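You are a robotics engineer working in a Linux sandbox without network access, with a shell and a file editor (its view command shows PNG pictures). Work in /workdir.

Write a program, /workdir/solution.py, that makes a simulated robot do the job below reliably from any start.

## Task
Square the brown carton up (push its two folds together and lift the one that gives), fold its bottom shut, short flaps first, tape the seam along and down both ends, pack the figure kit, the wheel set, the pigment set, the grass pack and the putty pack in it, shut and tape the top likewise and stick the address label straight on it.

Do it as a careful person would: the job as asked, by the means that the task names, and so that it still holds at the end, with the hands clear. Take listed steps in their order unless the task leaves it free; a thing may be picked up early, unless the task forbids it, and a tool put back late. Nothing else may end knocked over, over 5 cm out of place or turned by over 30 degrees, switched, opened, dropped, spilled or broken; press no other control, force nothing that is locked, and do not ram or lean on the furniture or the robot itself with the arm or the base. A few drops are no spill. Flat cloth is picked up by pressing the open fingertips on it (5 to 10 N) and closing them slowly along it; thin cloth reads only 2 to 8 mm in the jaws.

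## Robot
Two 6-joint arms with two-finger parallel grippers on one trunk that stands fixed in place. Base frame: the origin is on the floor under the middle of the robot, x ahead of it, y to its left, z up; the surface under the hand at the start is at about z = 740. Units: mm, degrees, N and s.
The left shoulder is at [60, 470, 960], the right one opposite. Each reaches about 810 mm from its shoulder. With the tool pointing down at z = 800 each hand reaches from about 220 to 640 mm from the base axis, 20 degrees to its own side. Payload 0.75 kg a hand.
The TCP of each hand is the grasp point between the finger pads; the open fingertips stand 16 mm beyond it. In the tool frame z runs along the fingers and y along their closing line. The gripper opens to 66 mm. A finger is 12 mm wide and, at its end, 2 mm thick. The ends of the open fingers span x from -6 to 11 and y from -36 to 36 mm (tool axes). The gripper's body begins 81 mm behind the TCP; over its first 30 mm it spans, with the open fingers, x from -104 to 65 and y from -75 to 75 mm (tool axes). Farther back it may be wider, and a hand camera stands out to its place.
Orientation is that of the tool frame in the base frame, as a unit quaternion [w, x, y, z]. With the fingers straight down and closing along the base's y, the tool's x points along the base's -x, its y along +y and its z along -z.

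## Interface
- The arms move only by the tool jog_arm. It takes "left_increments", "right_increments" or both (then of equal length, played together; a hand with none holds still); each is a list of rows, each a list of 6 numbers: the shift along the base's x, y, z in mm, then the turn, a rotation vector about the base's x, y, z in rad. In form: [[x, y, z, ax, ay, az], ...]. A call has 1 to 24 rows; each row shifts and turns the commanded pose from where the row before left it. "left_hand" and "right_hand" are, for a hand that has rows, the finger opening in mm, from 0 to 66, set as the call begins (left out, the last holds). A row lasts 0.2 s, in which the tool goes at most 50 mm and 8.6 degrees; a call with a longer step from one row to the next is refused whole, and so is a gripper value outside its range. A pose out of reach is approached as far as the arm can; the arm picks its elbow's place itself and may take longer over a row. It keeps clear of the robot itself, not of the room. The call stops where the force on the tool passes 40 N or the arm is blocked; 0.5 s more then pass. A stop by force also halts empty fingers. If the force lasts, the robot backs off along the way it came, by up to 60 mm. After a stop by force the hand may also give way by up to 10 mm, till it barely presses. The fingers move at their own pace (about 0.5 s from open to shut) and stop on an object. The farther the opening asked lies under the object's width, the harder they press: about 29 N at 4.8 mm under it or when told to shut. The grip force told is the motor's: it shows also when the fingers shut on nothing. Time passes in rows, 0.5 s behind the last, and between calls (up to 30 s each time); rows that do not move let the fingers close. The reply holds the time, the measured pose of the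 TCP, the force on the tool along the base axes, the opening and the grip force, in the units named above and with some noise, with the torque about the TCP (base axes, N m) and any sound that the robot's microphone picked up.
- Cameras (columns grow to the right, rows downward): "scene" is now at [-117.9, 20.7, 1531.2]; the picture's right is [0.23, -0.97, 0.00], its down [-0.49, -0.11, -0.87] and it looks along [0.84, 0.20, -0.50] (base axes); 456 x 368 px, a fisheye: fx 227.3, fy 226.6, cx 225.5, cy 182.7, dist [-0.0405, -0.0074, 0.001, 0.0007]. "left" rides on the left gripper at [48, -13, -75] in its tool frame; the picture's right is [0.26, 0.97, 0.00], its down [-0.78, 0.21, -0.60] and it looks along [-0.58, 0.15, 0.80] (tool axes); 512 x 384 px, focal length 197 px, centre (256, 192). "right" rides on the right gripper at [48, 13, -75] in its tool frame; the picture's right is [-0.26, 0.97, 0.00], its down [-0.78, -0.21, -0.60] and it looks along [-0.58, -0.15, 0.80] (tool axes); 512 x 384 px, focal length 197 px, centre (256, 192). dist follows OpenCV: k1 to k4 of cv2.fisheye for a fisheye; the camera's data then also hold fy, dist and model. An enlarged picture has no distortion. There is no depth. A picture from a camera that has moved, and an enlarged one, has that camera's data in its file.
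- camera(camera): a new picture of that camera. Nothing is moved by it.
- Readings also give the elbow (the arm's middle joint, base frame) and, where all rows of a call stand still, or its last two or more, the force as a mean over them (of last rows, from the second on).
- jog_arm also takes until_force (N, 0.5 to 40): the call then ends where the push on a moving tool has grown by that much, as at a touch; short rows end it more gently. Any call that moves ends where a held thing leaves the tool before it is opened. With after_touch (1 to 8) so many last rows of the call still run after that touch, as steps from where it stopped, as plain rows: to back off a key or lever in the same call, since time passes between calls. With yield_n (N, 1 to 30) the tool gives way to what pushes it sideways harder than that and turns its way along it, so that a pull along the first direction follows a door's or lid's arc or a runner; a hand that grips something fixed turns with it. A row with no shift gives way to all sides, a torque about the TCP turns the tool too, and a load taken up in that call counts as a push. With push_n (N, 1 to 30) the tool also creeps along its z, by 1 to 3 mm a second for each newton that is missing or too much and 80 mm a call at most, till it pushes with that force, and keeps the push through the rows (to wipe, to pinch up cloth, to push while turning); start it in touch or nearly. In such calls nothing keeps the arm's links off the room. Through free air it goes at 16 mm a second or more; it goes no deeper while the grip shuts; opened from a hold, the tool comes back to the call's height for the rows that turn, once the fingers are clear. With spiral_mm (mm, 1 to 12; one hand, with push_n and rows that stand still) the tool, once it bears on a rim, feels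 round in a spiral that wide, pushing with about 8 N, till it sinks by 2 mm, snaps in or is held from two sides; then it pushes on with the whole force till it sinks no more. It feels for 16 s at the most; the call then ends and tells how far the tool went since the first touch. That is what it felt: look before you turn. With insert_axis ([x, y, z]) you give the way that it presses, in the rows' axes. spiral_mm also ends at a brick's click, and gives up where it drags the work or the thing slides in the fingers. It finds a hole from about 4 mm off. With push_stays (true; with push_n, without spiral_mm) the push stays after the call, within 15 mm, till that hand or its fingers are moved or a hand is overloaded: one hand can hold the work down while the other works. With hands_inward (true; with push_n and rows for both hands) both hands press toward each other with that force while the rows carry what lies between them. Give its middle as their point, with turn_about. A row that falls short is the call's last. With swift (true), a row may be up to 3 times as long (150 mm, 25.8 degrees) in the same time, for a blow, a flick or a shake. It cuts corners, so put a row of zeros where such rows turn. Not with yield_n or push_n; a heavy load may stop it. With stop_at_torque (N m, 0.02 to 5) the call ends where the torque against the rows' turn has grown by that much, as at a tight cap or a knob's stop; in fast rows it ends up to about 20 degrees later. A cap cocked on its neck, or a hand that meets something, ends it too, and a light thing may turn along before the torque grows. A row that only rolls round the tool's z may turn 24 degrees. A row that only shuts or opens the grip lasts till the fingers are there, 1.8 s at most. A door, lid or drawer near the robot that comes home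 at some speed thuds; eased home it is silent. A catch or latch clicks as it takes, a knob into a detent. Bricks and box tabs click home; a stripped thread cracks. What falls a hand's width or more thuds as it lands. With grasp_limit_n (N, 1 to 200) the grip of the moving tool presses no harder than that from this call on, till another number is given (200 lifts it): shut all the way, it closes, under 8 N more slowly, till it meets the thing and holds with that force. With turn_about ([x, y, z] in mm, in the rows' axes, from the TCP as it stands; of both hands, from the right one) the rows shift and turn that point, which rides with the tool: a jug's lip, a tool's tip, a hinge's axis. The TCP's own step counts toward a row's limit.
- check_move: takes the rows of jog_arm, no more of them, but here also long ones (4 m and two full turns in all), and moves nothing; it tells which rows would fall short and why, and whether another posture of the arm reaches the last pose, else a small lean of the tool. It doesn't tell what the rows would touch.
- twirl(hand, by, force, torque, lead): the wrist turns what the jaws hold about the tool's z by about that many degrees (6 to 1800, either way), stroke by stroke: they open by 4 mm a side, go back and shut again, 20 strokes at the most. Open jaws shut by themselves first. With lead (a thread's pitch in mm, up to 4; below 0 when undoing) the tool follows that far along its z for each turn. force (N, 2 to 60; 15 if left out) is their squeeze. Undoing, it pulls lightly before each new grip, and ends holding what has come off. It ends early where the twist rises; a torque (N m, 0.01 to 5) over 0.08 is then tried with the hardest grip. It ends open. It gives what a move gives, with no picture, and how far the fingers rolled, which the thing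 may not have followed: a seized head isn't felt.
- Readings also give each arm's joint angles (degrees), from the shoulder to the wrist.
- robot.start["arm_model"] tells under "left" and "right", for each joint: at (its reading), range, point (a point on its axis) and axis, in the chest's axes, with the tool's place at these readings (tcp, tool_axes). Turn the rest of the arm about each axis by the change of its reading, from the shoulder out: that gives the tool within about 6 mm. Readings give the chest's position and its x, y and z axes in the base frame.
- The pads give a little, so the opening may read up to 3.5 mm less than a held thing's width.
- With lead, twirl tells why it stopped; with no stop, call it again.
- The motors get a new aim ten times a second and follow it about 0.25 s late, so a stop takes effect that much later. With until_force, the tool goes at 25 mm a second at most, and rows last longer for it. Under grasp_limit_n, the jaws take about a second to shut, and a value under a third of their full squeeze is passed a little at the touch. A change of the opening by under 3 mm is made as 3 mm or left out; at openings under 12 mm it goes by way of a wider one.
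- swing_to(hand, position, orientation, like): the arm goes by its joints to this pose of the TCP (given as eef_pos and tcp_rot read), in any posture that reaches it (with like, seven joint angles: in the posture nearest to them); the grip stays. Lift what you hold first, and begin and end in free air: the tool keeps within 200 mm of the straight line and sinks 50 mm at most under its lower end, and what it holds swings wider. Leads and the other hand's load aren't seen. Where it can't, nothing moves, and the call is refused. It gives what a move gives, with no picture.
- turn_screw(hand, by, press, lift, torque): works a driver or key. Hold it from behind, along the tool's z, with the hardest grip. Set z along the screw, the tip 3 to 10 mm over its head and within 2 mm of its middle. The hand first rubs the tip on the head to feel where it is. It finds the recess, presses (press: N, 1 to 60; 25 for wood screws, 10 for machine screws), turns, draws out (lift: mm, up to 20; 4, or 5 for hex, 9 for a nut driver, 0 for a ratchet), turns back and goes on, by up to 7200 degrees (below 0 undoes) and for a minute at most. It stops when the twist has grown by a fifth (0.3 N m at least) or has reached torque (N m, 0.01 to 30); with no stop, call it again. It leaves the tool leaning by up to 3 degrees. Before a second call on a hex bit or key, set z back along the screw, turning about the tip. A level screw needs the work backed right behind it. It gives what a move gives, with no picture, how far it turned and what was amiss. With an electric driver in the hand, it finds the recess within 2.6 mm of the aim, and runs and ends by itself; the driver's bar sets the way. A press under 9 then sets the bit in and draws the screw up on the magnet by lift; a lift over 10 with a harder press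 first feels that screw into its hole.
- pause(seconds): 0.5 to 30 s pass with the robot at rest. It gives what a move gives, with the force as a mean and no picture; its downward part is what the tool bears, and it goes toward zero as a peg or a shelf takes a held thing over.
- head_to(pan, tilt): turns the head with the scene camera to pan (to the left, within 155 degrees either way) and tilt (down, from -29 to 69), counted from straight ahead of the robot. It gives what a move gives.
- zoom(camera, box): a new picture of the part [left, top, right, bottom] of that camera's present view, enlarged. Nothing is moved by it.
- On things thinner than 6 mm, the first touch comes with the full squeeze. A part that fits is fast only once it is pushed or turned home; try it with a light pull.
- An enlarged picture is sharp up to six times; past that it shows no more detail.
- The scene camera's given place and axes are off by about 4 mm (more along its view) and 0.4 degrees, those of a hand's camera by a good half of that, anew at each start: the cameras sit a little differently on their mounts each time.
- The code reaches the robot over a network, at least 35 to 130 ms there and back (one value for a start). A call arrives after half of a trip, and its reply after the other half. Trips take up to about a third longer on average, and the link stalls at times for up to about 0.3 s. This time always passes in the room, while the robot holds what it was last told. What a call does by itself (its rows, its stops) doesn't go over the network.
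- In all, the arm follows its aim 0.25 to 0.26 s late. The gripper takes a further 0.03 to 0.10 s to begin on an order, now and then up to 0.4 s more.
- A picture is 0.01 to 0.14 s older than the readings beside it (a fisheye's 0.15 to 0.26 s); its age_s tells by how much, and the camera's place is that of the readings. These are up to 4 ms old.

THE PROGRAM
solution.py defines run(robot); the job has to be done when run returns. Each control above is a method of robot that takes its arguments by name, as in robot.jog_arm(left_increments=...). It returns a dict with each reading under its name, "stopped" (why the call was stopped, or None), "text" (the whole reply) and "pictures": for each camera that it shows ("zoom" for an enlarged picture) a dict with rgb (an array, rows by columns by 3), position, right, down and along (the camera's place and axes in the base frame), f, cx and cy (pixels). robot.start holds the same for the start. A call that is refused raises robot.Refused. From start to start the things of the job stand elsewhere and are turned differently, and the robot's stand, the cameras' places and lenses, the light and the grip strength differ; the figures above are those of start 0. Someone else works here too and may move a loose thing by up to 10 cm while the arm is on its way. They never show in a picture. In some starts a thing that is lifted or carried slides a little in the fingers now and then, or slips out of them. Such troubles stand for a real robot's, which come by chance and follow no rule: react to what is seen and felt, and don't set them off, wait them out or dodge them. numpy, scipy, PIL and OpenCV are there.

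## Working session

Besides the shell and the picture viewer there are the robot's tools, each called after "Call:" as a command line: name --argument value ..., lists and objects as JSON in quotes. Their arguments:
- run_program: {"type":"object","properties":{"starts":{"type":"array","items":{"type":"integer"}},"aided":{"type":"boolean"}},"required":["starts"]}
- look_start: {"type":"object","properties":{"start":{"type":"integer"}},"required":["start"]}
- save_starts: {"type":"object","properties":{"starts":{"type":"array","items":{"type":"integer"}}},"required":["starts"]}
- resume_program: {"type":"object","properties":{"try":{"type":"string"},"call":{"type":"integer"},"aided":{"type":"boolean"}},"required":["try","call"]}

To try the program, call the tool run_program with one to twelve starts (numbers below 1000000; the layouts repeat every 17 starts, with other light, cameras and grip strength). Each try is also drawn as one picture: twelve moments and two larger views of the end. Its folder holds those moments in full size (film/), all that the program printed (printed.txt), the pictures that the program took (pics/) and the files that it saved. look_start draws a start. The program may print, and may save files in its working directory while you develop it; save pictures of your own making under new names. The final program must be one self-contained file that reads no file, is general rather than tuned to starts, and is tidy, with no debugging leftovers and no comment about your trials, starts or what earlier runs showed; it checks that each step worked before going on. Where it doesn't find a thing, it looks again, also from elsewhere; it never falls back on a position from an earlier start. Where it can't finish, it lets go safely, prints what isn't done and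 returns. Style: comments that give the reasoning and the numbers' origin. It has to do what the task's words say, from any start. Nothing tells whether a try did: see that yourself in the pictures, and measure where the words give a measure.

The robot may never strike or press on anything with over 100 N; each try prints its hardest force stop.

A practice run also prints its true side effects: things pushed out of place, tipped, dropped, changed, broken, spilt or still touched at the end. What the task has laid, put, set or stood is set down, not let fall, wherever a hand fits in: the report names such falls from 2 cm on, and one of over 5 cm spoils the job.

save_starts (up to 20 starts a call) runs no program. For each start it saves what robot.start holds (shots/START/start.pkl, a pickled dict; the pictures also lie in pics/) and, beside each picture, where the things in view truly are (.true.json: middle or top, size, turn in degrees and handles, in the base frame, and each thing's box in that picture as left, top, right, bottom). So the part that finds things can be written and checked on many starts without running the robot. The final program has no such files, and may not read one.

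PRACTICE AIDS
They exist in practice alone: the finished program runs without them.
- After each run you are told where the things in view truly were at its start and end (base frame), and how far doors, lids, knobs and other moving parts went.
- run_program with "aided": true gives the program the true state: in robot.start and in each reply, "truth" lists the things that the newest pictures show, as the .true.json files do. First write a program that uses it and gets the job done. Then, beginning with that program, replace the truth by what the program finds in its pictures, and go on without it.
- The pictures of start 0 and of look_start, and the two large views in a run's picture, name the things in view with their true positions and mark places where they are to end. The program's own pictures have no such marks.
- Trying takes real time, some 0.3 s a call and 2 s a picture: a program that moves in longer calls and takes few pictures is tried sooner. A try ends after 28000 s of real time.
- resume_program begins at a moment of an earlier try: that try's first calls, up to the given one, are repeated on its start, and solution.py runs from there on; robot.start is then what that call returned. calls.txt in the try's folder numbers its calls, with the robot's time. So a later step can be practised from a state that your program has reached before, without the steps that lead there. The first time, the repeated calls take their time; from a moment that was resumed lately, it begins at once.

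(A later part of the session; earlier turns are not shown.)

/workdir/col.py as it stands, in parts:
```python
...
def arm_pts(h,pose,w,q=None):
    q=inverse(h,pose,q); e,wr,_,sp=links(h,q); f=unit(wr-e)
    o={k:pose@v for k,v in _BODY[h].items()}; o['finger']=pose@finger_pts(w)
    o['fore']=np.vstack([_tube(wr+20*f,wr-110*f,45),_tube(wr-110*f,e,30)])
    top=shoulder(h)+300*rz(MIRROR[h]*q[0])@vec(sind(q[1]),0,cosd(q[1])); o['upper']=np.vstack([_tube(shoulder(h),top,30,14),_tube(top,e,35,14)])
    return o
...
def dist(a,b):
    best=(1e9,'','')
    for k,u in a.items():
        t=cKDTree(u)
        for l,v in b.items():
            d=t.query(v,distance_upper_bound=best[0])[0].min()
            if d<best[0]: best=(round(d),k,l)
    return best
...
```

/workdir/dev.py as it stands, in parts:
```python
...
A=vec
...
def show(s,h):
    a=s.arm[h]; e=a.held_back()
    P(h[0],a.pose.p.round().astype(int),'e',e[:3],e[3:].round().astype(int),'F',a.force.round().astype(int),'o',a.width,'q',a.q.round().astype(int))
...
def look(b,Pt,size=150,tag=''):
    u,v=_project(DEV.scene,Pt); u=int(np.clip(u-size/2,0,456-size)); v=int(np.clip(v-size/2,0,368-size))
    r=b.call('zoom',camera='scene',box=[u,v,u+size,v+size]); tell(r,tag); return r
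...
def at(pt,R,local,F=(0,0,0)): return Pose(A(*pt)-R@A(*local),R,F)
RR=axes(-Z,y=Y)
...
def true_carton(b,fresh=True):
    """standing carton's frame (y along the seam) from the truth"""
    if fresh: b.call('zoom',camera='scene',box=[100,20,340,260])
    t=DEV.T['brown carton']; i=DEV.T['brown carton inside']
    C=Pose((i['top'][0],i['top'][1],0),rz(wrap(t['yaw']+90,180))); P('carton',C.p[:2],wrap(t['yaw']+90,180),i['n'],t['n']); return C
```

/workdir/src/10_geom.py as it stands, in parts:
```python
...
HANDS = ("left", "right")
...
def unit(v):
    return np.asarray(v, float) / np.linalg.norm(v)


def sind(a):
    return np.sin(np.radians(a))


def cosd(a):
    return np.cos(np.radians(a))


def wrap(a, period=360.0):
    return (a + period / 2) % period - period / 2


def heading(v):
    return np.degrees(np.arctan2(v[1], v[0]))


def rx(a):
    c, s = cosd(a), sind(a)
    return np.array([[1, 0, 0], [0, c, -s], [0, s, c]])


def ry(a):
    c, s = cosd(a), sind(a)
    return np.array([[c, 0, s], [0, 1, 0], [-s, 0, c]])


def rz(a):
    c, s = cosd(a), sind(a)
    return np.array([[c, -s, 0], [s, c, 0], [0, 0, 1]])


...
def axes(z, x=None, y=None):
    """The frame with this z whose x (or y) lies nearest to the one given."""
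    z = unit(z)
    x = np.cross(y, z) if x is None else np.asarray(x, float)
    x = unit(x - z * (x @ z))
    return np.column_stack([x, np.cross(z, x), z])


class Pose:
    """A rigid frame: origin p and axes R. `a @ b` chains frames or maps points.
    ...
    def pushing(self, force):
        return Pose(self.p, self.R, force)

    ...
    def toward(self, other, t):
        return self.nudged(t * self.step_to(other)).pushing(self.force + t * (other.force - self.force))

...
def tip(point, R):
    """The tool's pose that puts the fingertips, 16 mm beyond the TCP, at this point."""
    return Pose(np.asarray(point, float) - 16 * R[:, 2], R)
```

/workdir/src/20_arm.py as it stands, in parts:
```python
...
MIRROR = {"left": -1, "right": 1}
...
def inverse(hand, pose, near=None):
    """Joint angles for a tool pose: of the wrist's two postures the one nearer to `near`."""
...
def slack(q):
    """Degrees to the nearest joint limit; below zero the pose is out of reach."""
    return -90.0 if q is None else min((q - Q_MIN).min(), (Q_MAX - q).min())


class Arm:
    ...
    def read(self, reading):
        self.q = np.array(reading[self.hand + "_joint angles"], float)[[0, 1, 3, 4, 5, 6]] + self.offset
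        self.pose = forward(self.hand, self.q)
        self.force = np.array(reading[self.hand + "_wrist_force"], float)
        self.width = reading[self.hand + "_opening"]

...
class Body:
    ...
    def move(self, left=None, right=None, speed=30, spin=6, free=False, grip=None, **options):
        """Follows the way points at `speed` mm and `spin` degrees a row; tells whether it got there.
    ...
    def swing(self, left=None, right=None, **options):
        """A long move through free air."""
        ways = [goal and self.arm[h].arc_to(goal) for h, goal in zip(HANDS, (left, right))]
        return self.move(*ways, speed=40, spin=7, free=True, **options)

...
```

```bash
cd /workdir; cat dev.py mk.py lib1.py e1.py; cat S L
```

```text
# ======== development harness ========
import pickle, json
np.set_printoptions(precision=1,suppress=True,linewidth=200)
A=vec
def _project(pic,P):
    d=np.asarray(P,float)-pic['position']
    x,y,z=d@pic['right'],d@pic['down'],d@pic['along']
    if pic.get('model')=='fisheye':
        r=np.hypot(x,y); t=np.arctan2(r,z); k=pic['dist']
        td=t*(1+k[0]*t**2+k[1]*t**4+k[2]*t**6+k[3]*t**8)
        return np.stack([pic['cx']+pic['f']*td*x/r,pic['cy']+pic['fy']*td*y/r],-1)
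    return np.stack([pic['cx']+pic['f']*x/z,pic['cy']+pic['f']*y/z],-1)
class DEV: n=0; T={}; scene=None; log=[]; verbose=True; last=None; robot=None
def P(*a):
    with open('log.txt','a') as f: print(DEV.n,*a,file=f)
_call=Body.call
def call(s,tool,**kw):
    r=_call(s,tool,**kw); DEV.n+=1; DEV.last=r
    for t in r.get('truth') or []: DEV.T[t['name']]=dict(t,n=DEV.n)
    if 'scene' in (r.get('pictures') or {}): DEV.scene={k:v for k,v in r['pictures']['scene'].items() if k!='rgb'}
    if tool=='jog_arm':
        with open('tr.pkl','ab') as f: pickle.dump(dict(n=DEV.n,stopped=r['stopped'],**{h:dict(sent=(a.sent.p,a.sent.R),q=a.q,pose=(a.pose.p,a.pose.R),F=a.force,T=r[h+'_ft_torque'],moved=h+'_increments' in kw) for h,a in s.arm.items()}),f)
    if tool not in('camera','zoom'):
        extra=[l for l in r['text'].split('\n') if not l.startswith(('left_','right_','time','chest','head','stops so far')) and not (l.startswith(('left joints allow','right joints allow')))]
        if extra: P('   >>',' | '.join(extra)[:220])
    elif r.get('truth') is not None:
        pic=r['pictures'].get('zoom') or r['pictures'].get(kw['camera'])
        pickle.dump(dict(pic=dict(pic,rgb=None),truth=r['truth'],arms={h:(a.pose.p,a.pose.R,a.q,a.width) for h,a in s.arm.items()},kw=kw),open(f'p{DEV.n:04d}.pkl','wb'))
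        cv2.imwrite(f'p{DEV.n:04d}.png',pic['rgb'][...,::-1])
    return r
Body.call=call
def show(s,h):
    a=s.arm[h]; e=a.held_back()
    P(h[0],a.pose.p.round().astype(int),'e',e[:3],e[3:].round().astype(int),'F',a.force.round().astype(int),'o',a.width,'q',a.q.round().astype(int))
_move=Body.move
def move(s,left=None,right=None,**kw):
    ok=_move(s,left,right,**kw)
    if DEV.verbose:
        for h,w in zip(HANDS,(left,right)):
            if w is not None: show(s,h)
    return ok
Body.move=move
_grip=Body.grip
def grip(s,hand,opening,**kw):
    w=_grip(s,hand,opening,**kw); P(hand[0],'grip',opening,'->',w); return w
Body.grip=grip
def dhead(b,pan,tilt):
    b.call('head_to',pan=pan,tilt=tilt); b.call('camera',camera='scene')
def tell(r,tag=''):
    o=[]
    for t in r.get('truth') or []:
        n=t['name']; I=lambda v:[int(x) for x in v]
        if n=='brown carton': o.append(f"C{I(t['centre'])} yaw{t['yaw']:.0f} tilt{t['tilt']}")
        elif n=='brown carton inside': o.append(f"In{I(t['top'])}")
        elif 'now' in t: o.append(''.join(w[0] if w!='bottom' else 'B' for w in n.split()[2:] if w!='flap')+f"={t['now']:.0f}")
        elif 'gun' in n: o.append(f"gun{I(t['centre'])} {t['yaw']:.0f} {t['tilt']}")
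        elif n not in('figure kit','wheel set','pigment set','grass pack','putty pack','address label','label feeder','carton leaflet'): o.append(str(t))
    P('T',tag,' '.join(sorted(o)))
def look(b,Pt,size=150,tag=''):
    u,v=_project(DEV.scene,Pt); u=int(np.clip(u-size/2,0,456-size)); v=int(np.clip(v-size/2,0,368-size))
    r=b.call('zoom',camera='scene',box=[u,v,u+size,v+size]); tell(r,tag); return r
def hlook(b,h,box=None,tag=''):
    r=b.call('camera',camera=h) if box is None else b.call('zoom',camera=h,box=box); tell(r,tag); return r
def _plain(o):
    if isinstance(o,dict): return {k:_plain(v) for k,v in o.items() if k!='robot'}
    if isinstance(o,(list,tuple)): return type(o)(_plain(v) for v in o)
    if hasattr(o,'__dict__') and type(o).__name__ in globals(): return {'__cls':type(o).__name__,**_plain(o.__dict__)}
    return o
def _unplain(o):
    if isinstance(o,dict):
        d={k:_unplain(v) for k,v in o.items() if k!='__cls'}
        if '__cls' in o:
            x=object.__new__(globals()[o['__cls']]); x.__dict__.update(d)
            if o['__cls']=='Pose' and 'force' not in d: x.force=np.zeros(3)
            return x
        return d
    if isinstance(o,(list,tuple)): return type(o)(_unplain(v) for v in o)
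    return o
def ck(b,name):
    pickle.dump(dict(b=_plain(b),n=DEV.n,T=DEV.T,scene=DEV.scene),open(f'ck_{name}.pkl','wb')); P('CK',name)
OFF0=dict(left=A(-1.3,-.05,-.02,2.23,0,-.79),right=A(1.03,.16,-.04,-1.29,-2.51,-1.61))
def begin(robot,cls=None):
    if STATE is None:
        for t in robot.start.get('truth') or []: DEV.T[t['name']]=t
        return (cls or Body)(robot)
    b=_unplain(STATE['b']); b.robot=robot; DEV.n=STATE['n']; DEV.T=STATE['T']; DEV.scene=STATE['scene']
    if cls: b.__class__=cls
    for h,a in b.arm.items():
        if not hasattr(a,'offset'): a.offset=np.zeros(6); a.recalibrate(OFF0[h])
    return b
def true_gun(b,h='right',fresh=True):
    if type(b.robot).__name__=='Fake':
        Rg=axes(vec(-.93,0,-.37),x=vec(-.37,0,.93)); return b.arm[h].pose@Pose(vec(-90,-39,233)-Rg@vec(142,-52,0),Rg)
    if fresh: b.call('zoom',camera=h,box=[0,0,512,384])
    t=DEV.T['red tape gun']; c=A(*t['centre']); d=unit(c-A(*t['handles'][0]))
    z=unit(np.cross(d,b.arm[h].pose.R[:,1])); R=np.column_stack([d,np.cross(z,d),z])@rz(-10.6)
    G=Pose(c,R); rel=b.arm[h].pose.inv()@G
    P('gun',t['n'],'roller',G@A(142,-52,0),'x',(R[:,0]*100).round(),'in hand: roller',rel@A(142,-52,0),'handle',rel@A(-93.4,-17.5,0),'swing %.0f lean %.0f'%(np.degrees(np.arctan2(rel.R[0,0],rel.R[2,0])),np.degrees(np.arcsin(rel.R[1,0]))))
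    return G
def quick(b,tag=''):
    r=b.call('zoom',camera='scene',box=[130,60,330,260]); T={t['name']:t for t in r['truth']}; c=T.get('brown carton',{})
    P('Q',tag,c.get('centre'),c.get('yaw'),c.get('tilt'),' '.join(''.join(w[0] if w!='bottom' else 'B' for w in n.split()[2:] if w!='flap')+f"={t['now']:.1f}" for n,t in sorted(T.items()) if 'now' in t))
def at(pt,R,local,F=(0,0,0)): return Pose(A(*pt)-R@A(*local),R,F)
RR=axes(-Z,y=Y)
class Fake:
    """offline robot that follows its commands exactly: tests reach only"""
    def __init__(s,b=None):
        s.start=pickle.load(open('/workdir/shots/0/start.pkl','rb')); s.start['truth']=[]; s.worst={}; s.t=0
        s.pose={h:(b.arm[h].sent if b else Arm(h,s.start).pose) for h in HANDS}; s.q={h:(b.arm[h].q if b else Arm(h,s.start).q) for h in HANDS}
    def reply(s):
        r=dict(stopped=None,text='',truth=[],pictures={k:dict(s.start['pictures']['scene']) for k in('scene','zoom','left','right')})
        for h in HANDS:
            x,y,z,w=Rotation.from_matrix(s.pose[h].R).as_quat(); q=s.q[h]
            r.update({h+'_tcp_rot':[w,x,y,z],h+'_eef_pos':s.pose[h].p,h+'_joint angles':np.insert(q,2,0),h+'_wrist_force':[0,0,0],h+'_ft_torque':[0,0,0],h+'_opening':20})
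        return r
    def jog_arm(s,**kw):
        for h in HANDS:
            for row in kw.get(h+'_increments') or []:
                s.pose[h]=s.pose[h].nudged(np.r_[row[:3],np.degrees(row[3:])]); q=inverse(h,s.pose[h],s.q[h])
                w=s.worst.setdefault(h,dict(slack=99,pitch=99,jump=0))
                w['slack']=min(w['slack'],round(slack(q))); w['pitch']=min(w['pitch'],round(abs(q[4]))); w['jump']=max(w['jump'],round(abs(q-s.q[h]).max())); s.q[h]=q
        s.t+=.5+.2*max(len(kw.get(h+'_increments') or []) for h in HANDS)
        return s.reply()
    def __getattr__(s,n): return lambda **kw: s.reply()
def allq(b,tag=''):
    r=b.call('zoom',camera='scene',box=[100,20,340,260]); T={t['name']:t for t in r['truth']}; c=T.get('brown carton',{})
    P('Q',tag,c.get('centre'),c.get('yaw'),c.get('tilt'),' '.join(''.join(w[0] if w!='bottom' else 'B' for w in n.split()[2:] if w!='flap')+f"={t['now']:.0f}" for n,t in sorted(T.items()) if 'now' in t and(abs(t['now'])>.9) and n[13:] not in('back wall','right wall')))
def true_carton(b,fresh=True):
    """standing carton's frame (y along the seam) from the truth"""
    if fresh: b.call('zoom',camera='scene',box=[100,20,340,260])
    t=DEV.T['brown carton']; i=DEV.T['brown carton inside']
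    C=Pose((i['top'][0],i['top'][1],0),rz(wrap(t['yaw']+90,180))); P('carton',C.p[:2],wrap(t['yaw']+90,180),i['n'],t['n']); return C
#!/usr/bin/env python3
"""mk.py exp.py [run ckname]: build solution.py from src + dev harness + experiment, with an embedded checkpoint"""
import sys,base64,glob,pickle,zlib
src='\n\n'.join(open(f).read() for f in sorted(glob.glob('src/*.py')))+'\n'+open('dev.py').read()
st='STATE=None\n'
if len(sys.argv)>2:
    f=glob.glob(f'runs/{sys.argv[2]}*/ck_{sys.argv[3]}.pkl')[0]
    b=open(f,'rb').read(); print(f,'call',pickle.loads(b)['n'])
    st=f'import base64,zlib\nSTATE=pickle.loads(zlib.decompress(base64.b64decode({base64.b64encode(zlib.compress(b))!r})))\n'
open('solution.py','w').write(src+st+open(sys.argv[1]).read())
compile(open('solution.py').read(),'solution.py','exec')
import os,tempfile,traceback
if not os.environ.get('NODRY'):
    g={'__name__':'dry'}; exec(compile(open('solution.py').read(),'solution.py','exec'),g)
    os.chdir(tempfile.mkdtemp())
    try:
        f=g['Fake'](g['_unplain'](g['STATE']['b']) if g['STATE'] else None); g['run'](f); print('dry ok',f.worst,round(f.t))
    except Exception as e: print('DRY FAIL',repr(e)[:300],[f.lineno-(src+st).count('\n') for f in traceback.extract_tb(e.__traceback__) if f.name=='run'])
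TP=A(2.5,0,16)
def clamp(C,gap=0,F=0,up=12,roll=0):
    o={}
    for h,m in MIRROR.items():
        Rt=ry(roll)@rx(m*(90-up*cosd(roll)))@rz(-90*m)@RR
        o[h]=(C@at((0,-m*(113.5+gap+5*abs(sind(up*cosd(roll)))),0),Rt,TP)).pushing(m*F*C.R[:,1])
    return o
def corners(C,sx,gap=0,F=0):
    """C on the top face; left takes the corner (sx*78.5, +113.5)"""
    o={}
    for h,m in MIRROR.items():
        c=-m*A(sx*78.5,113.5,0); out=-m*unit(A(sx,1,0))
        T=C@tip(c+(gap-48.4)*out-28*Z,axes(-Z,x=-out)); o[h]=T.pushing(-F*C.R@unit(c))
    return o
def both(l): return dict(left=[o['left'] for o in l],right=[o['right'] for o in l])
def tc(b,guess):
    if type(b.robot).__name__=='Fake': return guess
    C=true_carton(b); a=heading(guess.R[:,0]); return Pose((*C.p[:2],guess.p[2]),rz(a+wrap(heading(C.R[:,0])-a,180)))
def slide(b,C,D,sx):
    b.swing(**corners(C+50*Z,sx,18),grip={'left':66,'right':66})
    b.move(**both([corners(C,sx,18),corners(C,sx,0),corners(C,sx,0,3)]),speed=8); show(b,'left'); show(b,'right')
    b.move(**both([corners(C.toward(D,t),sx,0,3) for t in np.linspace(0,1,19)[1:]]),speed=15,spin=5); show(b,'left'); show(b,'right')
    b.move(**both([corners(D,sx,0),corners(D,sx,12),corners(D+50*Z,sx,15)]),speed=15)
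TP=A(2.5,0,16)
def clamp(C,gap=0,F=0,up=12,roll=0):
    o={}
    for h,m in MIRROR.items():
        Rt=ry(roll)@rx(m*(90-up*cosd(roll)))@rz(-90*m)@RR
        o[h]=(C@at((0,-m*(113.5+gap+5*abs(sind(up*cosd(roll)))),0),Rt,TP)).pushing(m*F*C.R[:,1])
    return o
def corners(C,sx,gap=0,F=0):
    """C on the top face; left takes the corner (sx*78.5, +113.5)"""
    o={}
    for h,m in MIRROR.items():
        c=-m*A(sx*78.5,113.5,0); out=-m*unit(A(sx,1,0))
        T=C@tip(c+(gap-48.4)*out-28*Z,axes(-Z,x=-out)); o[h]=T.pushing(-F*C.R@unit(c))
    return o
def both(l): return dict(left=[o['left'] for o in l],right=[o['right'] for o in l])
def tc(b,guess):
    if type(b.robot).__name__=='Fake': return guess
    C=true_carton(b); a=heading(guess.R[:,0]); return Pose((*C.p[:2],guess.p[2]),rz(a+wrap(heading(C.R[:,0])-a,180)))
def slide(b,C,D,sx):
    b.swing(**corners(C+50*Z,sx,18),grip={'left':66,'right':66})
    b.move(**both([corners(C,sx,18),corners(C,sx,0),corners(C,sx,0,3)]),speed=8); show(b,'left'); show(b,'right')
    b.move(**both([corners(C.toward(D,t),sx,0,3) for t in np.linspace(0,1,19)[1:]]),speed=15,spin=5); show(b,'left'); show(b,'right')
    b.move(**both([corners(D,sx,0),corners(D,sx,12),corners(D+50*Z,sx,15)]),speed=15)
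def run(robot):
    b=begin(robot); L,R=b.arm['left'],b.arm['right']; DEV.verbose=False
    C=Pose((327,-40,908),rz(4))
    b.move(left=L.goal+A(0,30,20),right=R.goal+A(0,-30,20))
    slide(b,C,Pose((325,-40,908),rz(-30)),-1); C=tc(b,Pose((325,-40,908),rz(-30)))
    slide(b,C,Pose((325,-60,908),rz(0)),-1); C=tc(b,Pose((325,-60,850)))
    b.swing(**clamp(C+90*Z,35)); b.move(**clamp(C+8*Z,20,up=20),free=True)
    b.move(**both([clamp(C+8*Z,0,up=20),clamp(C+8*Z,0,7,up=20)]),speed=6); b.move(**clamp(C+28*Z,0,7,up=20),speed=4); quick(b,'20'); 
    b.move(**both([clamp(C+8*Z,0,7,up=20),clamp(C+8*Z,8,0,up=20)]),speed=5); C=tc(b,C)
    b.move(**both([clamp(C+8*Z,0),clamp(C+8*Z,0,7)]),speed=6); show(b,'left'); show(b,'right')
    D=Pose((335,-60,905))
    b.move(**clamp(D,0,7),speed=10); allq(b); show(b,'left'); show(b,'right')
    for r0,r1 in((0,-90),(-90,-180)):
        b.move(**both([clamp(D,0,7,roll=r) for r in np.linspace(r0,r1,10)[1:]]),speed=15,spin=6); show(b,'left'); show(b,'right'); look(b,D.p,200)
    E=Pose((335,-60,792))
    b.move(**clamp(E,0,7,up=15,roll=-180),speed=8); allq(b); show(b,'left'); show(b,'right')
    b.move(**both([clamp(E,0,0,up=15,roll=-180),clamp(E+10*Z,15,0,up=20,roll=-180),clamp(E+150*Z,50,0,up=40,roll=-180)]),speed=12); allq(b); look(b,D.p,200); ck(b,'a')
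#!/bin/bash
# S [cols w]: log + mosaic of scene zooms only
d=$(ls -dt /workdir/runs/*/ | head -1); echo $d; cat $d/log.txt | cut -c1-${W:-240}
f=$(python3 - <<P
import pickle,glob
print(' '.join([f[:-3]+'png' for f in sorted(glob.glob('$d/p*.pkl')) if (lambda k:k.get('box') not in (None,[0,0,512,384],[130,60,330,260],[100,20,340,260]) or k['camera']!='scene' and 'box' not in k)(pickle.load(open(f,'rb'))['kw'])][-${N:-12}:]))
P
); python3 -c "import cv2,numpy;cv2.imwrite(\"/workdir/v/a.png\",numpy.zeros((8,8),numpy.uint8))"; [ -n "$f" ] && python3 /workdir/mos.py /workdir/v/a.png ${1:-4} ${2:-380} $f
#!/bin/bash
# L [cols w]: log of newest run + mosaic of its pictures in v/a.png
d=$(ls -dt /workdir/runs/*/ | head -1); echo $d; cat $d/log.txt | cut -c1-${W:-240}
f=$(ls $d/p*.png 2>/dev/null | tail -${N:-12}); [ -n "$f" ] && python3 /workdir/mos.py /workdir/v/a.png ${1:-4} ${2:-380} $f
```

```bash
cd /workdir; cat lib0.py; cat cal.py cal2.py vw.py col.py env.py
```

```text
import numpy as np, cv2, json, pickle
from scipy.spatial.transform import Rotation as Rot
np.set_printoptions(precision=1,suppress=True,linewidth=200)
HANDS=('left','right')
def A(*x): return np.array(x,float)
X,Y,Z=np.eye(3)
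def unit(v):
    v=np.asarray(v,float); return v/np.linalg.norm(v)
def q2R(q): return Rot.from_quat([q[1],q[2],q[3],q[0]]).as_matrix()
def R2q(R):
    q=Rot.from_matrix(R).as_quat(); return [q[3],q[0],q[1],q[2]]
def rot(ax,deg): return Rot.from_rotvec(unit(ax)*np.radians(deg)).as_matrix()
def sind(a): return np.sin(np.radians(a))
def cosd(a): return np.cos(np.radians(a))
def frame(z,y):
    z=unit(z); y=np.asarray(y,float); y=unit(y-z*(y@z)); return np.column_stack([np.cross(y,z),y,z])
def framex(z,x):
    z=unit(z); x=np.asarray(x,float); x=unit(x-z*(x@z)); return np.column_stack([x,np.cross(z,x),z])

SG={'left':-1,'right':1}
L1,L2,L3,BEND=305.9,300.0,200.0,11.27
QLO=A(-175,-104,2,-175,-105,-175); QHI=A(175,70,178,175,126,175)
R0=np.column_stack([-Z,Y,X])
def shoulder(h): return A(60,-470*SG[h],960)
def rx(a): c,s=cosd(a),sind(a); return np.array([[1,0,0],[0,c,-s],[0,s,c]])
def ry(a): c,s=cosd(a),sind(a); return np.array([[c,0,s],[0,1,0],[-s,0,c]])
def rz(a): c,s=cosd(a),sind(a); return np.array([[c,-s,0],[s,c,0],[0,0,1]])
def fk(h,q,links=False):
    g=SG[h]; B=rz(g*q[0]); e=shoulder(h)+B@A(sind(q[1]+BEND),0,cosd(q[1]+BEND))*L1
    F=B@ry(q[1]+q[2]-90); w=e+F[:,0]*L2
    R=F@rx(g*q[3])@ry(q[4])@rx(g*q[5])@R0
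    return (w+L3*R[:,2],R,e,w) if links else (w+L3*R[:,2],R)
def ik_all(h,p,R):
    g=SG[h]; d=p-L3*R[:,2]-shoulder(h); r=np.hypot(d[0],d[1]); D=np.linalg.norm(d)
    if not 60<D<L1+L2-1: return []
    q1=np.degrees(np.arctan2(d[1],d[0])); el=np.degrees(np.arctan2(d[2],r))
    a=np.degrees(np.arccos((L1**2+D*D-L2**2)/(2*L1*D))); c=np.degrees(np.arccos((L2**2+D*D-L1**2)/(2*L2*D)))
    q2=90-el-a-BEND; pitch=c-el; M=(rz(q1)@ry(pitch)).T@R@R0.T
    q5=np.degrees(np.arccos(np.clip(M[0,0],-1,1))); q4=np.degrees(np.arctan2(M[1,0],-M[2,0])); q6=np.degrees(np.arctan2(M[0,1],M[0,2]))
    wrap=lambda a:(a+180)%360-180
    return [A(g*q1,q2,pitch+90-q2,g*wrap(q4+k),s*q5,g*wrap(q6+k)) for k,s in((0,1),(180,-1))]
def margin(q): return min((q-QLO).min(),(QHI-q).min())
def ik(h,p,R,near=None):
    S=ik_all(h,np.asarray(p,float),R)
    if not S: return None
    if near is None: return S[0]
    return min(S,key=lambda q:np.abs(q-near).sum())
def project(pic,P):
    d=np.asarray(P,float)-pic['position']
    x,y,z=d@pic['right'],d@pic['down'],d@pic['along']
    if pic.get('model')=='fisheye':
        r=np.hypot(x,y); t=np.arctan2(r,z); k=pic['dist']
        td=t*(1+k[0]*t**2+k[1]*t**4+k[2]*t**6+k[3]*t**8)
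        return np.stack([pic['cx']+pic['f']*td*x/r,pic['cy']+pic['fy']*td*y/r],-1)
    return np.stack([pic['cx']+pic['f']*x/z,pic['cy']+pic['f']*y/z],-1)
class B:
    def __init__(s,robot,state=None):
        s.robot=robot; s.r=robot.start; s.n=0; s.T={}; s.scene=None
        s.cmd={h:s.pose(h) for h in HANDS} if state is None else None; s.log=[]
        if state: s.__dict__.update(state)
    def call(s,name,**kw):
        r=getattr(s.robot,name)(**kw); s.n+=1
        if 'left_eef_pos' in r: s.r=r
        for t in r.get('truth') or []: s.T[t['name']]=t
        if 'scene' in (r.get('pictures') or {}): s.scene={k:v for k,v in r['pictures']['scene'].items() if k!='rgb'}
        return r
    def ck(s,name):
        r={k:v for k,v in s.r.items() if k not in('pictures','truth')}
        d={k:v for k,v in s.__dict__.items() if k not in('robot','r')}; d['r']=r
        pickle.dump(d,open(f'ck_{name}.pkl','wb')); print('CK',name,s.n)
    def pose(s,h): return np.array(s.r[h+'_eef_pos'],float),q2R(s.r[h+'_tcp_rot'])
    def move(s,left=None,right=None,v=30,w=7,lg=None,rg=None,quiet=False,**kw):
        paths={h:p for h,p in(('left',left),('right',right)) if p is not None}
        paths={h:([p] if isinstance(p,tuple) else list(p)) for h,p in paths.items()}
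        m=max(len(p) for p in paths.values())
        rows={h:[] for h in paths}; cur={h:s.cmd[h] for h in paths}
        for i in range(m):
            seg={}; n=1
            for h,pl in paths.items():
                p,R=pl[min(i,len(pl)-1)]; p=np.array(p,float); R=cur[h][1] if R is None else R
                dw=Rot.from_matrix(R@cur[h][1].T).as_rotvec(); dp=p-cur[h][0]
                n=max(n,int(np.ceil(np.linalg.norm(dp)/v-1e-6)),int(np.ceil(np.degrees(np.linalg.norm(dw))/w-1e-6)))
                seg[h]=np.r_[dp,dw]; cur[h]=(p,R)
            for h in paths: rows[h]+=[list(seg[h]/n)]*n
        N=len(next(iter(rows.values()))); ok=True
        for i in range(0,N,24):
            a={h+'_increments':rows[h][i:i+24] for h in paths}
            if lg is not None: a['left_hand']=lg
            if rg is not None: a['right_hand']=rg
            r=s.call('jog_arm',**a,**kw)
            extra=[l for l in r['text'].split('\n') if not l.startswith(('left_','right_','time','chest','head')) and 'joints allow' not in l]
            if 'out of reach' in r['text']: raise RuntimeError(r['text'][:300])
            if extra: print('   >>',' | '.join(extra)[:400])
            if r['stopped']:
                ok=False; cur={h:s.pose(h) for h in paths}; break
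        s.cmd.update(cur)
        for h in paths: s.log.append((h,ik(h,*s.cmd[h],s.q(h)),s.q(h),ok))
        if not quiet:
            for h in paths: s.show(h)
        return ok
    def q(s,h): return np.array(s.r[h+'_joint angles'],float)[[0,1,3,4,5,6]]
    def jpath(s,h,p,R,flip=0,n=12):
        q0=ik(h,*s.cmd[h],s.q(h)); q1=ik_all(h,np.asarray(p,float),R)[flip]
        if margin(q1)<1: raise RuntimeError(f'limit {h} {q1}')
        return [fk(h,q0+(q1-q0)*t) for t in np.linspace(0,1,n+1)[1:]]
    def jmove(s,left=None,right=None,**kw):
        return s.move(left=left and s.jpath('left',*left),right=right and s.jpath('right',*right),v=45,w=8,**kw)
    def servo(s,left=None,right=None,n=2,**kw):
        for i in range(n):
            t={}
            for h,g in(('left',left),('right',right)):
                if g is None: continue
                pm,Rm=s.pose(h); p,R=s.cmd[h]; t[h]=(p+g[0]-pm,g[1]@Rm.T@R)
            s.move(**t,quiet=i<n-1,**kw)
    def show(s,h):
        p,R=s.cmd[h]; pm,Rm=s.pose(h)
        print(s.n,h[0],pm.round(1),'e',pm-p,np.degrees(Rot.from_matrix(Rm@R.T).as_rotvec()),'F',np.round(s.r[h+'_wrist_force']),'o',s.r[h+'_opening'],'q',np.round(s.r[h+'_joint angles'])[[0,1,3,4,5,6]].astype(int))
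    def grip(s,h,o,n=3,**kw):
        r=s.call('jog_arm',**{h+'_increments':[[0]*6]*n,h+'_hand':o},**kw); print(s.n,h[0],'grip',o,'->',r[h+'_opening'],r[h+'_finger_force'])
    def head(s,pan,tilt):
        s.call('head_to',pan=pan,tilt=tilt); s.call('camera',camera='scene')
    def zoom(s,P,size):
        u,v=project(s.scene,P); u=int(np.clip(u-size/2,0,456-size)); v=int(np.clip(v-size/2,0,368-size))
        return s.call('zoom',camera='scene',box=[u,v,u+size,v+size])
    def look(s,P,size=150,tag=''):
        r=s.zoom(P,size); s.tell(r,tag); return r
    def tell(s,r,tag=''):
        o=[]
        for t in r.get('truth') or []:
            n=t['name']
            if n=='brown carton': o.append(f"C{t['centre']} yaw{t['yaw']} tilt{t['tilt']}")
            elif 'now' in t: o.append(''.join(w[0] if w!='bottom' else 'B' for w in n.split()[2:])+f"={t['now']:.0f}")
            elif 'gun' in n: o.append(f"gun{t['centre']} {t['yaw']} {t['tilt']}")
        print(s.n,'T',tag,' '.join(sorted(o)))
exec(open('vw.py').read())
import os
def tip_solid(w,s,L=24):
    return np.array([(x,s*(w/2+y),16-d) for d in(0,L) for x in(-2.5-.344*d,7.5+.194*d) for y in(-0.0+.087*d,1.5+.404*d)])
def find_tip(pic,T,w,s,reach=22):
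    P3=T@tip_solid(w,s); uv=_project(pic,P3); scale=pic['f']/((P3[0]-pic['position'])@pic['along'])
    g=np.log(cv2.GaussianBlur(pic['rgb'].max(2).astype(np.float32),(0,0),.7)+8); lo=np.percentile(g,3); g=np.clip(g,lo+.45,lo+1.1)
    end=uv[:4].mean(0); r=int(30*scale); c=np.round(end).astype(int)
    m=np.zeros((8*(2*r+1),)*2,np.uint8); big=_project(pic,T@tip_solid(w,s,40))
    cv2.fillConvexPoly(m,cv2.convexHull(np.round((big-c+r+.5)*8-.5).astype(np.int32)),255)
    m=cv2.resize(m,(2*r+1,)*2,interpolation=cv2.INTER_AREA)/np.float32(255)
    yy,xx=np.mgrid[-r:r+1,-r:r+1]; near=np.hypot(xx,yy)<.8*np.linalg.norm(uv[4:].mean(0)-end)
    k=(cv2.GaussianBlur(m,(0,0),1.5*scale)-m)*near; k[k>0]/=k[k>0].sum(); k[k<0]/=-k[k<0].sum()
    S=cv2.filter2D(g,-1,k.astype(np.float32)); n=int(reach*scale); y0,x0=max(c[1]-n,1),max(c[0]-n,1)
    W=S[y0:min(c[1]+n,454),x0:min(c[0]+n,454)]; j,i=np.unravel_index(W.argmax(),W.shape); j+=y0; i+=x0
    sub=lambda a,b,c_:.5*(a-c_)/(a-2*b+c_-1e-9)
    d=A(i+sub(*S[j,i-1:i+2]),j+sub(*S[j-1:j+2,i]))-c
    return _project(pic,T@A(2.5,s*(w/2+.75),16))+d,S[j,i],uv+d,scale
if __name__=='__main__':
  D=[]; ims=[]
  for st in(0,1,2):
    d=f'061_start{st}'; fs=sorted(glob.glob(f'runs/{d}/p*.pkl'))[4:]
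    tr={}
    with open(f'runs/{d}/tr.pkl','rb') as f:
        try:
            while 1: t=pickle.load(f); tr[t['n']]=t
        except EOFError: pass
    for i,f in enumerate(fs):
        n=int(f[-8:-4]); k=load(d,n); h=HANDS[i%2]; p,R,q,w=k['arms'][h]; T=Pose(p,R)
        t=tr[max(m for m in tr if m<n)][h]
        for s in(1,-1):
            uv,sc,out,scale=find_tip(k['pic'],T,w,s)
            D.append(dict(st=st,h=h,n=n,q=q,T=(p,R),w=w,s=s,uv=uv,sc=sc,pic=dict(k['pic'],rgb=None),scale=scale,qs=inverse(h,Pose(*t['sent']),q),F=t['F']))
            if st==0 and i%3==0:
                c=np.round(uv).astype(int); im=cv2.resize(cv2.copyMakeBorder(np.ascontiguousarray(k['pic']['rgb']),50,50,50,50,0)[c[1]+5:c[1]+95,c[0]+5:c[0]+95],(225,225),interpolation=cv2.INTER_CUBIC)
                im=np.clip(im*1.6,0,255).astype(np.uint8)
                cv2.polylines(im,[cv2.convexHull(np.round((out-c+45.5)*2.5-.5).astype(np.int32))],1,(0,255,0)); cv2.putText(im,'%.2f'%sc,(3,12),0,.45,(0,255,255)); ims.append(im)
  pickle.dump(D,open('v/cal.pkl','wb'))
  save(np.vstack([np.hstack(ims[i:i+6]) for i in range(0,30,6)]))
exec(open('vw.py').read())
D=[d for d in pickle.load(open('v/cal.pkl','rb')) if d['sc']>.42]
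def grav(h,q):
    e,w,T,spin=links(h,q); s=shoulder(h); piv=np.array([s,s,e,w,w,w])
    L=lambda p:np.cross(spin,p-piv)@(-Z)
    return (L((s+e)/2)*.8*A(1,1,0,0,0,0)+L(e+.55*(w-e))*.75*A(1,1,1,0,0,0)+L(T@A(-8,0,-105))*.95)*.00981
for d in D:
    d['g']=grav(d['h'],d['q']); d['T']=Pose(*d['T']); d['F0']=forward(d['h'],d['q']); d['tip']=d['T']@A(2.5,d['s']*(d['w']/2+.75),16)
    e,w,T,spin=links(d['h'],d['q']); s=shoulder(d['h']); d['J']=np.cross(spin,d['tip']-np.array([s,s,e,w,w,w])).T*np.pi/180
    d['lag']=d['qs']-d['q']+SAG*gravity_levers(d['h'],d['q'])
print('fk vs read',np.abs([d['F0'].p-d['T'].p for d in D]).max(0), 'g rms',np.sqrt(np.mean([d['g']**2 for d in D],0)))
def design(d,terms):
    pic=d['pic']; v=d['tip']-pic['position']; z=v@pic['along']
    B=np.array([pic['right']-pic['along']*(v@pic['right'])/z,pic['down']-pic['along']*(v@pic['down'])/z])
    y=(d['uv']-_project(pic,d['tip']))/d['scale']; cols={}; st,h=d['st'],d['h']; BJ=B@d['J']
    for i in range(3):
        cols['camp',st,i]=(-B[:,i],4); cols['camr',st,i]=(-B@np.cross(np.eye(3)[i],v)*np.pi/180,.4)
        if 'tool' in terms: cols['tool',i]=(B@d['T'].R[:,i],2)
        if 'base' in terms: cols['base',st,h,i]=(B[:,i],2)
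        if 'tools' in terms: cols['tools',st,h,i]=(B@d['T'].R[:,i],2)
    cols['w',]=(B@d['T'].R[:,1]*d['s'],1)
    for j in range(6):
        if 'off' in terms: cols['off',st,h,j]=(BJ[:,j],1.5)
        if j and 'k' in terms: cols['k',j]=(BJ[:,j]*d['g'][j],3)
        if j and 'ks' in terms: cols['ks',st,h,j]=(BJ[:,j]*d['g'][j],.3)
        if j>2 and 'bl' in terms: cols['bl',j]=(BJ[:,j]*np.tanh(d['g'][j]/.05),1)
        if 'fr' in terms: cols['fr',j]=(BJ[:,j]*np.tanh(d['lag'][j]/.1),1)
        if 'gain' in terms: cols['gain',st,h,j]=(BJ[:,j]*(d['q'][j]-A(40,20,90,0,60,0)[j])/100,1.5)
        for n in(1,2):
            if 'ecc%d'%n in terms:
                for f in(sind,cosd): cols['ecc',n,st,h,j,f.__name__]=(BJ[:,j]*f(n*d['q'][j]),1)
    return y,cols
def fit(terms,show=()):
    R=[design(d,terms) for d in D]; keys=sorted({k for _,c in R for k in c},key=str); ix={k:i for i,k in enumerate(keys)}
    M=np.zeros((2*len(D),len(keys))); sg=np.zeros(len(keys))
    for i,(_,c) in enumerate(R):
        for k,(v,s) in c.items(): M[2*i:2*i+2,ix[k]]=v; sg[ix[k]]=s
    y=np.concatenate([r[0] for r in R]); w=np.ones(len(y))
    for it in range(6):
        x=np.linalg.solve((M.T*w)@M/.5+np.diag(sg**-2),(M.T*w)@y/.5); r=y-M@x; w=1/(1+(r/2.5)**2)
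    print(terms,len(keys),'raw %.1f'%np.sqrt(np.mean(y**2)),'rms %.2f med %.2f p95 %.2f'%(np.sqrt(np.mean(r**2)),np.median(abs(r)),np.percentile(abs(r),95)))
    for s in show:
        print('  ',s,np.array2string(np.array([x[ix[k]] for k in keys if k[0]==s]),precision=2))
    return r
if __name__=='__main__':
  fit(''); fit('off'); fit('k'.split()); fit('off k tool'.split(),['off','k','tool','camp','camr','w'])
  for t in('bl','fr','ks','gain','base','tools','ecc1','ecc2'): fit('off k tool'.split()+[t],[t] if t in('bl','fr') else [])
import pickle,glob,cv2,numpy as np
exec(open('/workdir/env.py').read())
def load(run,n):
    d=glob.glob(f'/workdir/runs/{run}*')[0]
    k=pickle.load(open(f'{d}/p{n:04d}.pkl','rb')); k['pic']['rgb']=cv2.imread(f'{d}/p{n:04d}.png')[...,::-1]
    for a in('position','right','down','along'): k['pic'][a]=np.array(k['pic'][a],float)
    return k
def ray(p,u,v): return unit(p['along']+(u-p['cx'])/p['f']*p['right']+(v-p['cy'])/p['f']*p['down'])
def atz(p,u,v,z): r=ray(p,u,v); return p['position']+r*(z-p['position'][2])/r[2]
def ortho(p,c,z,half=(170,90),s=4,yaw=0):
    """top view at height z; picture right = frame x, up = frame y"""
    u,v=np.meshgrid(np.arange(-half[0],half[0],1/s),-np.arange(-half[1],half[1],1/s))
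    Pw=np.stack([u,v,0*u],-1)@rz(yaw).T+A(c[0],c[1],z)
    m=_project(p,Pw).astype(np.float32)
    im=cv2.remap(np.ascontiguousarray(p['rgb']),m[...,0],m[...,1],cv2.INTER_CUBIC)
    for k in range(-400,400,20):
        x=int((k+half[0])*s); y=int((half[1]-k)*s)
        if 0<=x<im.shape[1]: cv2.line(im,(x,0),(x,8),(0,255,255),1); cv2.putText(im,str(k),(x-10,20),0,.35,(0,255,255))
        if 0<=y<im.shape[0]: cv2.line(im,(0,y),(8,y),(0,255,255),1); cv2.putText(im,str(k),(10,y+4),0,.35,(0,255,255))
    return im
def save(im,n='a'): cv2.imwrite(f'/workdir/v/{n}.png',np.ascontiguousarray(im[...,::-1]))
"""offline collision model (point clouds); exec after env"""
from scipy.spatial import cKDTree
def _box(x,y,z,s=7):
    g=[np.linspace(a,b,max(2,int(abs(b-a)/s)+2)) for a,b in(x,y,z)]
    P_=np.stack(np.meshgrid(*g,indexing='ij'),-1); m=np.zeros(P_.shape[:3],bool)
    m[[0,-1]]=True; m[:,[0,-1]]=True; m[:,:,[0,-1]]=True
    return P_[m]
def _tube(a,b,r,s=10):
    R=axes(b-a,x=vec(.3,.5,.8)); t=np.arange(0,360,np.degrees(s/r)); L=np.linalg.norm(b-a)
    return np.array([a+R@vec(r*cosd(k),r*sind(k),h) for h in np.linspace(0,L,int(L/s)+2) for k in t])
def finger_pts(w):
    o=[]
    for z in np.arange(16,-69,-4.):
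        d=16-z; x0,x1=max(-2.5-.344*d,-25),min(7.5+.194*d,28); y1=min(1.5+.404*d,25)
        for s in(1,-1): o+= [(x,s*(w/2+y),z) for x in np.linspace(x0,x1,5) for y in(0,y1)]
    return np.array(o)
_BODY={h:dict(plate=_box((-18,18),(-72,72),(-95,-68)),cube=np.vstack([_box((40,60),(m*13-10,m*13+10),(-87,-67)),_box((20,48),(m*13-4,m*13+4),(-100,-85))]),
    d405=np.vstack([_box((-105,-55),(-22,22),(-130,-85)),_box((-60,-20),(-15,15),(-150,-115))]),wrist=_box((-28,28),(-28,28),(-215,-95))) for h,m in MIRROR.items()}
def arm_pts(h,pose,w,q=None):
    q=inverse(h,pose,q); e,wr,_,sp=links(h,q); f=unit(wr-e)
    o={k:pose@v for k,v in _BODY[h].items()}; o['finger']=pose@finger_pts(w)
    o['fore']=np.vstack([_tube(wr+20*f,wr-110*f,45),_tube(wr-110*f,e,30)])
    top=shoulder(h)+300*rz(MIRROR[h]*q[0])@vec(sind(q[1]),0,cosd(q[1])); o['upper']=np.vstack([_tube(shoulder(h),top,30,14),_tube(top,e,35,14)])
    return o
GUN=np.vstack([_box((-153,-27),(-28,-6),(-15,15)),_tube(vec(42,7,-24),vec(42,7,26),54,7),_tube(vec(142,-52,-26),vec(142,-52,26),11,5),_box((126,128),(-40,-16),(-25,25)),
    np.array([(x,y,-28) for x in np.arange(-27,150,7.) for y in np.arange(-45-(x+27)*.09,min(15,15-(x-90)*1.0),7.)])])
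def dist(a,b):
    best=(1e9,'','')
    for k,u in a.items():
        t=cKDTree(u)
        for l,v in b.items():
            d=t.query(v,distance_upper_bound=best[0])[0].min()
            if d<best[0]: best=(round(d),k,l)
    return best
def room(a):
    best=(1e9,'','')
    for k,p in a.items():
        c=[(p[:,1].min()+600,'wall')]
        if k!='finger': c.append((p[:,2].min()-740,'table'))
        if k!='upper': c.append((np.hypot(np.maximum(p[:,0]-176,0),np.maximum(p[:,2]-833,0)).min(),'baseplate'))
        c.append((np.hypot(p[:,0]+130,p[:,1]).min()-30,'pole'))
        for d,n in c:
            if d<best[0]: best=(round(d),k,n)
    return best
def carton_pts(C,top,short=90,long=90):
    """C: frame on the table, y along the seam; flaps' angles from upright, + inward"""
    o={'box':C@_box((-78.5,78.5),(-113.5,113.5),(740,top))}
    r,t=np.meshgrid(np.arange(0,76,5.),np.linspace(-1,1,30)); r,t=r.ravel(),t.ravel()
    if long!=90: o['long']=C@np.vstack([np.c_[s*(76.7-r*sind(long)),107*t,top+r*cosd(long)] for s in(1,-1)])
    if short!=90: o['short']=C@np.vstack([np.c_[72*t,s*(111.7-r*sind(short)),top-4+r*cosd(short)] for s in(1,-1)])
    return o
import glob
for f in sorted(glob.glob('/workdir/src/*.py')): exec(compile(open(f).read(),f,'exec'))
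STATE=None
exec(open('/workdir/dev.py').read())
```

View /workdir/start0/pics/000_scene.png

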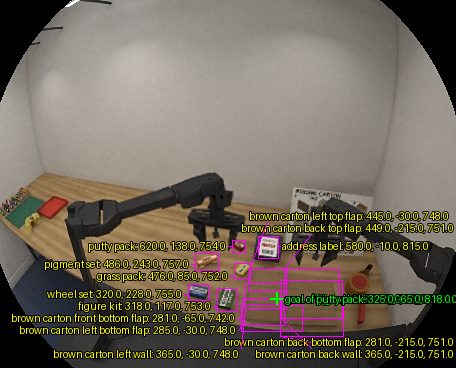

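```bash
cd /workdir; cat > lib1.py <<'E'
TP=A(2.5,0,16)
def clamp(C,gap=0,F=0,up=12,roll=0):
    o={}
    for h,m in MIRROR.items():
        Rt=ry(roll)@rx(m*(90-up*cosd(roll)))@rz(-90*m)@RR
        o[h]=(C@at((0,-m*(113.5+gap+5*abs(sind(up*cosd(roll)))),0),Rt,TP)).pushing(m*F*C.R[:,1])
    return o
def corners(C,sx,gap=0,F=0,flip=(1,1)):
    """C on the top face; left takes the corner (sx*78.5, +113.5)"""
    o={}
    for (h,m),f in zip(MIRROR.items(),flip):
        c=-m*A(sx*78.5,113.5,0); out=-m*unit(A(sx,1,0))
        T=C@tip(c+(gap-23)*out-28*Z,axes(-Z,x=f*out)); o[h]=T.pushing(-F*C.R@unit(c))
    return o
def both(l): return dict(left=[o['left'] for o in l],right=[o['right'] for o in l])
def tc(b,guess):
    if type(b.robot).__name__=='Fake': return guess
    C=true_carton(b); a=heading(guess.R[:,0]); return Pose((*C.p[:2],guess.p[2]),rz(a+wrap(heading(C.R[:,0])-a,180)))
def slide(b,C,D,sx,flip=(1,1)):
    b.swing(**corners(C+50*Z,sx,18,flip=flip),grip={'left':66,'right':66})
    b.move(**both([corners(C,sx,18,flip=flip),corners(C,sx,0,flip=flip),corners(C,sx,0,3,flip=flip)]),speed=8); show(b,'left'); show(b,'right')
    b.move(**both([corners(C.toward(D,t),sx,0,3,flip=flip) for t in np.linspace(0,1,19)[1:]]),speed=15,spin=5); show(b,'left'); show(b,'right')
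    b.move(**both([corners(D,sx,0,flip=flip),corners(D,sx,12,flip=flip),corners(D+50*Z,sx,15,flip=flip)]),speed=15)
E
cat > t.py <<'E'
exec(open('env.py').read()); exec(open('col.py').read()); exec(open('lib1.py').read())
for sx in(1,-1):
  print('sx',sx)
  for yaw in range(-90,91,15):
    C=Pose((330,25,908),rz(yaw)); s=f'{yaw:4d} head {heading(C.R@A(sx*78.5,113.5,0)):5.0f} '
    for fl in((1,1),(-1,-1)):
        o=corners(C,sx,flip=fl)
        for h in HANDS:
            q=inverse(h,o[h]); s+=f' {h[0]}{fl[0]:+d} sl{slack(q):4.0f} q6 {q[5] if q is not None else 0:5.0f}'
    for fl in((1,1),(1,-1),(-1,1),(-1,-1)):
        o=corners(C,sx,flip=fl)
        try: s+=' '+str(dist(arm_pts('left',o['left'],66),arm_pts('right',o['right'],66))[0])
        except Exception: s+=' --'
    print(s)
E
python3 t.py
```

```text
sx 1
 -90 head   -35  l+1 sl -90 q6     0 r+1 sl  13 q6   118 l-1 sl -90 q6     0 r-1 sl  13 q6   -62 -- -- -- --
 -75 head   -20  l+1 sl -90 q6     0 r+1 sl  25 q6   103 l-1 sl -90 q6     0 r-1 sl  25 q6   -77 -- -- -- --
 -60 head    -5  l+1 sl -90 q6     0 r+1 sl  32 q6    88 l-1 sl -90 q6     0 r-1 sl  32 q6   -92 -- -- -- --
 -45 head    10  l+1 sl  20 q6  -132 r+1 sl  38 q6    72 l-1 sl  20 q6    48 r-1 sl  38 q6  -108 16 68 61 110
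 -30 head    25  l+1 sl  28 q6  -119 r+1 sl  43 q6    54 l-1 sl  28 q6    61 r-1 sl  43 q6  -126 16 68 61 110
 -15 head    40  l+1 sl  35 q6  -104 r+1 sl  46 q6    36 l-1 sl  35 q6    76 r-1 sl  31 q6  -144 16 68 61 110
   0 head    55  l+1 sl  41 q6   -89 r+1 sl  47 q6    17 l-1 sl  41 q6    91 r-1 sl  12 q6  -163 16 68 61 110
  15 head    70  l+1 sl  46 q6   -72 r+1 sl  47 q6    -1 l-1 sl  46 q6   108 r-1 sl  -4 q6   179 16 68 61 110
  30 head    85  l+1 sl  50 q6   -55 r+1 sl  44 q6   -20 l-1 sl  50 q6   125 r-1 sl  15 q6   160 16 68 61 110
  45 head   100  l+1 sl  53 q6   -36 r+1 sl  41 q6   -38 l-1 sl  31 q6   144 r-1 sl  33 q6   142 16 68 61 110
  60 head   115  l+1 sl  54 q6   -17 r+1 sl  36 q6   -54 l-1 sl  12 q6   163 r-1 sl  36 q6   126 16 68 61 110
  75 head   130  l+1 sl  54 q6     2 r+1 sl  29 q6   -70 l-1 sl  -3 q6  -178 r-1 sl  29 q6   110 16 68 61 110
  90 head   145  l+1 sl  52 q6    21 r+1 sl  20 q6   -85 l-1 sl  16 q6  -159 r-1 sl  20 q6    95 16 68 61 110
sx -1
 -90 head    35  l+1 sl  31 q6   -89 r+1 sl  44 q6    23 l-1 sl  31 q6    91 r-1 sl  18 q6  -157 16 61 68 110
 -75 head    50  l+1 sl  37 q6   -74 r+1 sl  46 q6     5 l-1 sl  37 q6   106 r-1 sl  -0 q6  -175 16 61 68 110
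 -60 head    65  l+1 sl  43 q6   -58 r+1 sl  47 q6   -14 l-1 sl  43 q6   122 r-1 sl   9 q6   166 16 61 68 110
 -45 head    80  l+1 sl  48 q6   -42 r+1 sl  46 q6   -33 l-1 sl  37 q6   138 r-1 sl  28 q6   147 16 61 68 110
 -30 head    95  l+1 sl  51 q6   -24 r+1 sl  43 q6   -51 l-1 sl  19 q6   156 r-1 sl  43 q6   129 16 61 68 110
 -15 head   110  l+1 sl  54 q6    -5 r+1 sl  39 q6   -68 l-1 sl   0 q6   175 r-1 sl  39 q6   112 16 61 68 110
   0 head   125  l+1 sl  54 q6    14 r+1 sl  34 q6   -85 l-1 sl   9 q6  -166 r-1 sl  34 q6    95 16 61 68 110
  15 head   140  l+1 sl  53 q6    33 r+1 sl  26 q6  -100 l-1 sl  28 q6  -147 r-1 sl  26 q6    80 16 61 68 110
  30 head   155  l+1 sl  51 q6    52 r+1 sl  16 q6  -115 l-1 sl  47 q6  -128 r-1 sl  16 q6    65 16 61 68 110
  45 head   170  l+1 sl  47 q6    69 r+1 sl -90 q6     0 l-1 sl  47 q6  -111 r-1 sl -90 q6     0 -- -- -- --
  60 head  -175  l+1 sl  42 q6    86 r+1 sl -90 q6     0 l-1 sl  42 q6   -94 r-1 sl -90 q6     0 -- -- -- --
  75 head  -160  l+1 sl  36 q6   102 r+1 sl -90 q6     0 l-1 sl  36 q6   -78 r-1 sl -90 q6     0 -- -- -- --
  90 head  -145  l+1 sl  29 q6   116 r+1 sl -90 q6     0 l-1 sl  29 q6   -64 r-1 sl -90 q6     0 -- -- -- --
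```

```bash
cd /workdir; python3 - <<'E'
s=open('lib1.py').read()
s=s.replace("T=C@tip(c+(gap-23)*out-28*Z,axes(-Z,x=f*out))","T=C@tip(c+(gap-31)*out-28*Z,axes(-Z-.27*out,x=f*out))")
open('lib1.py','w').write(s)
e=open('e1.py').read(); e=e[e.index('def run'):]
e=e.replace("slide(b,C,Pose((325,-40,908),rz(-30)),-1); C=tc(b,Pose((325,-40,908),rz(-30)))","slide(b,C,Pose((325,-60,908),rz(-30)),-1); C=tc(b,Pose((325,-60,908),rz(-30))); look(b,C.p,200)")
open('e0.py','w').write(e); open('e1.py','w').write(s+e)
E
python3 mk.py e1.py 060 a
```

```text
runs/060_start0/ck_a.pkl call 235
dry ok {'left': {'slack': 12, 'pitch': 42, 'jump': 9}, 'right': {'slack': 6, 'pitch': 56, 'jump': 6}} 57
```

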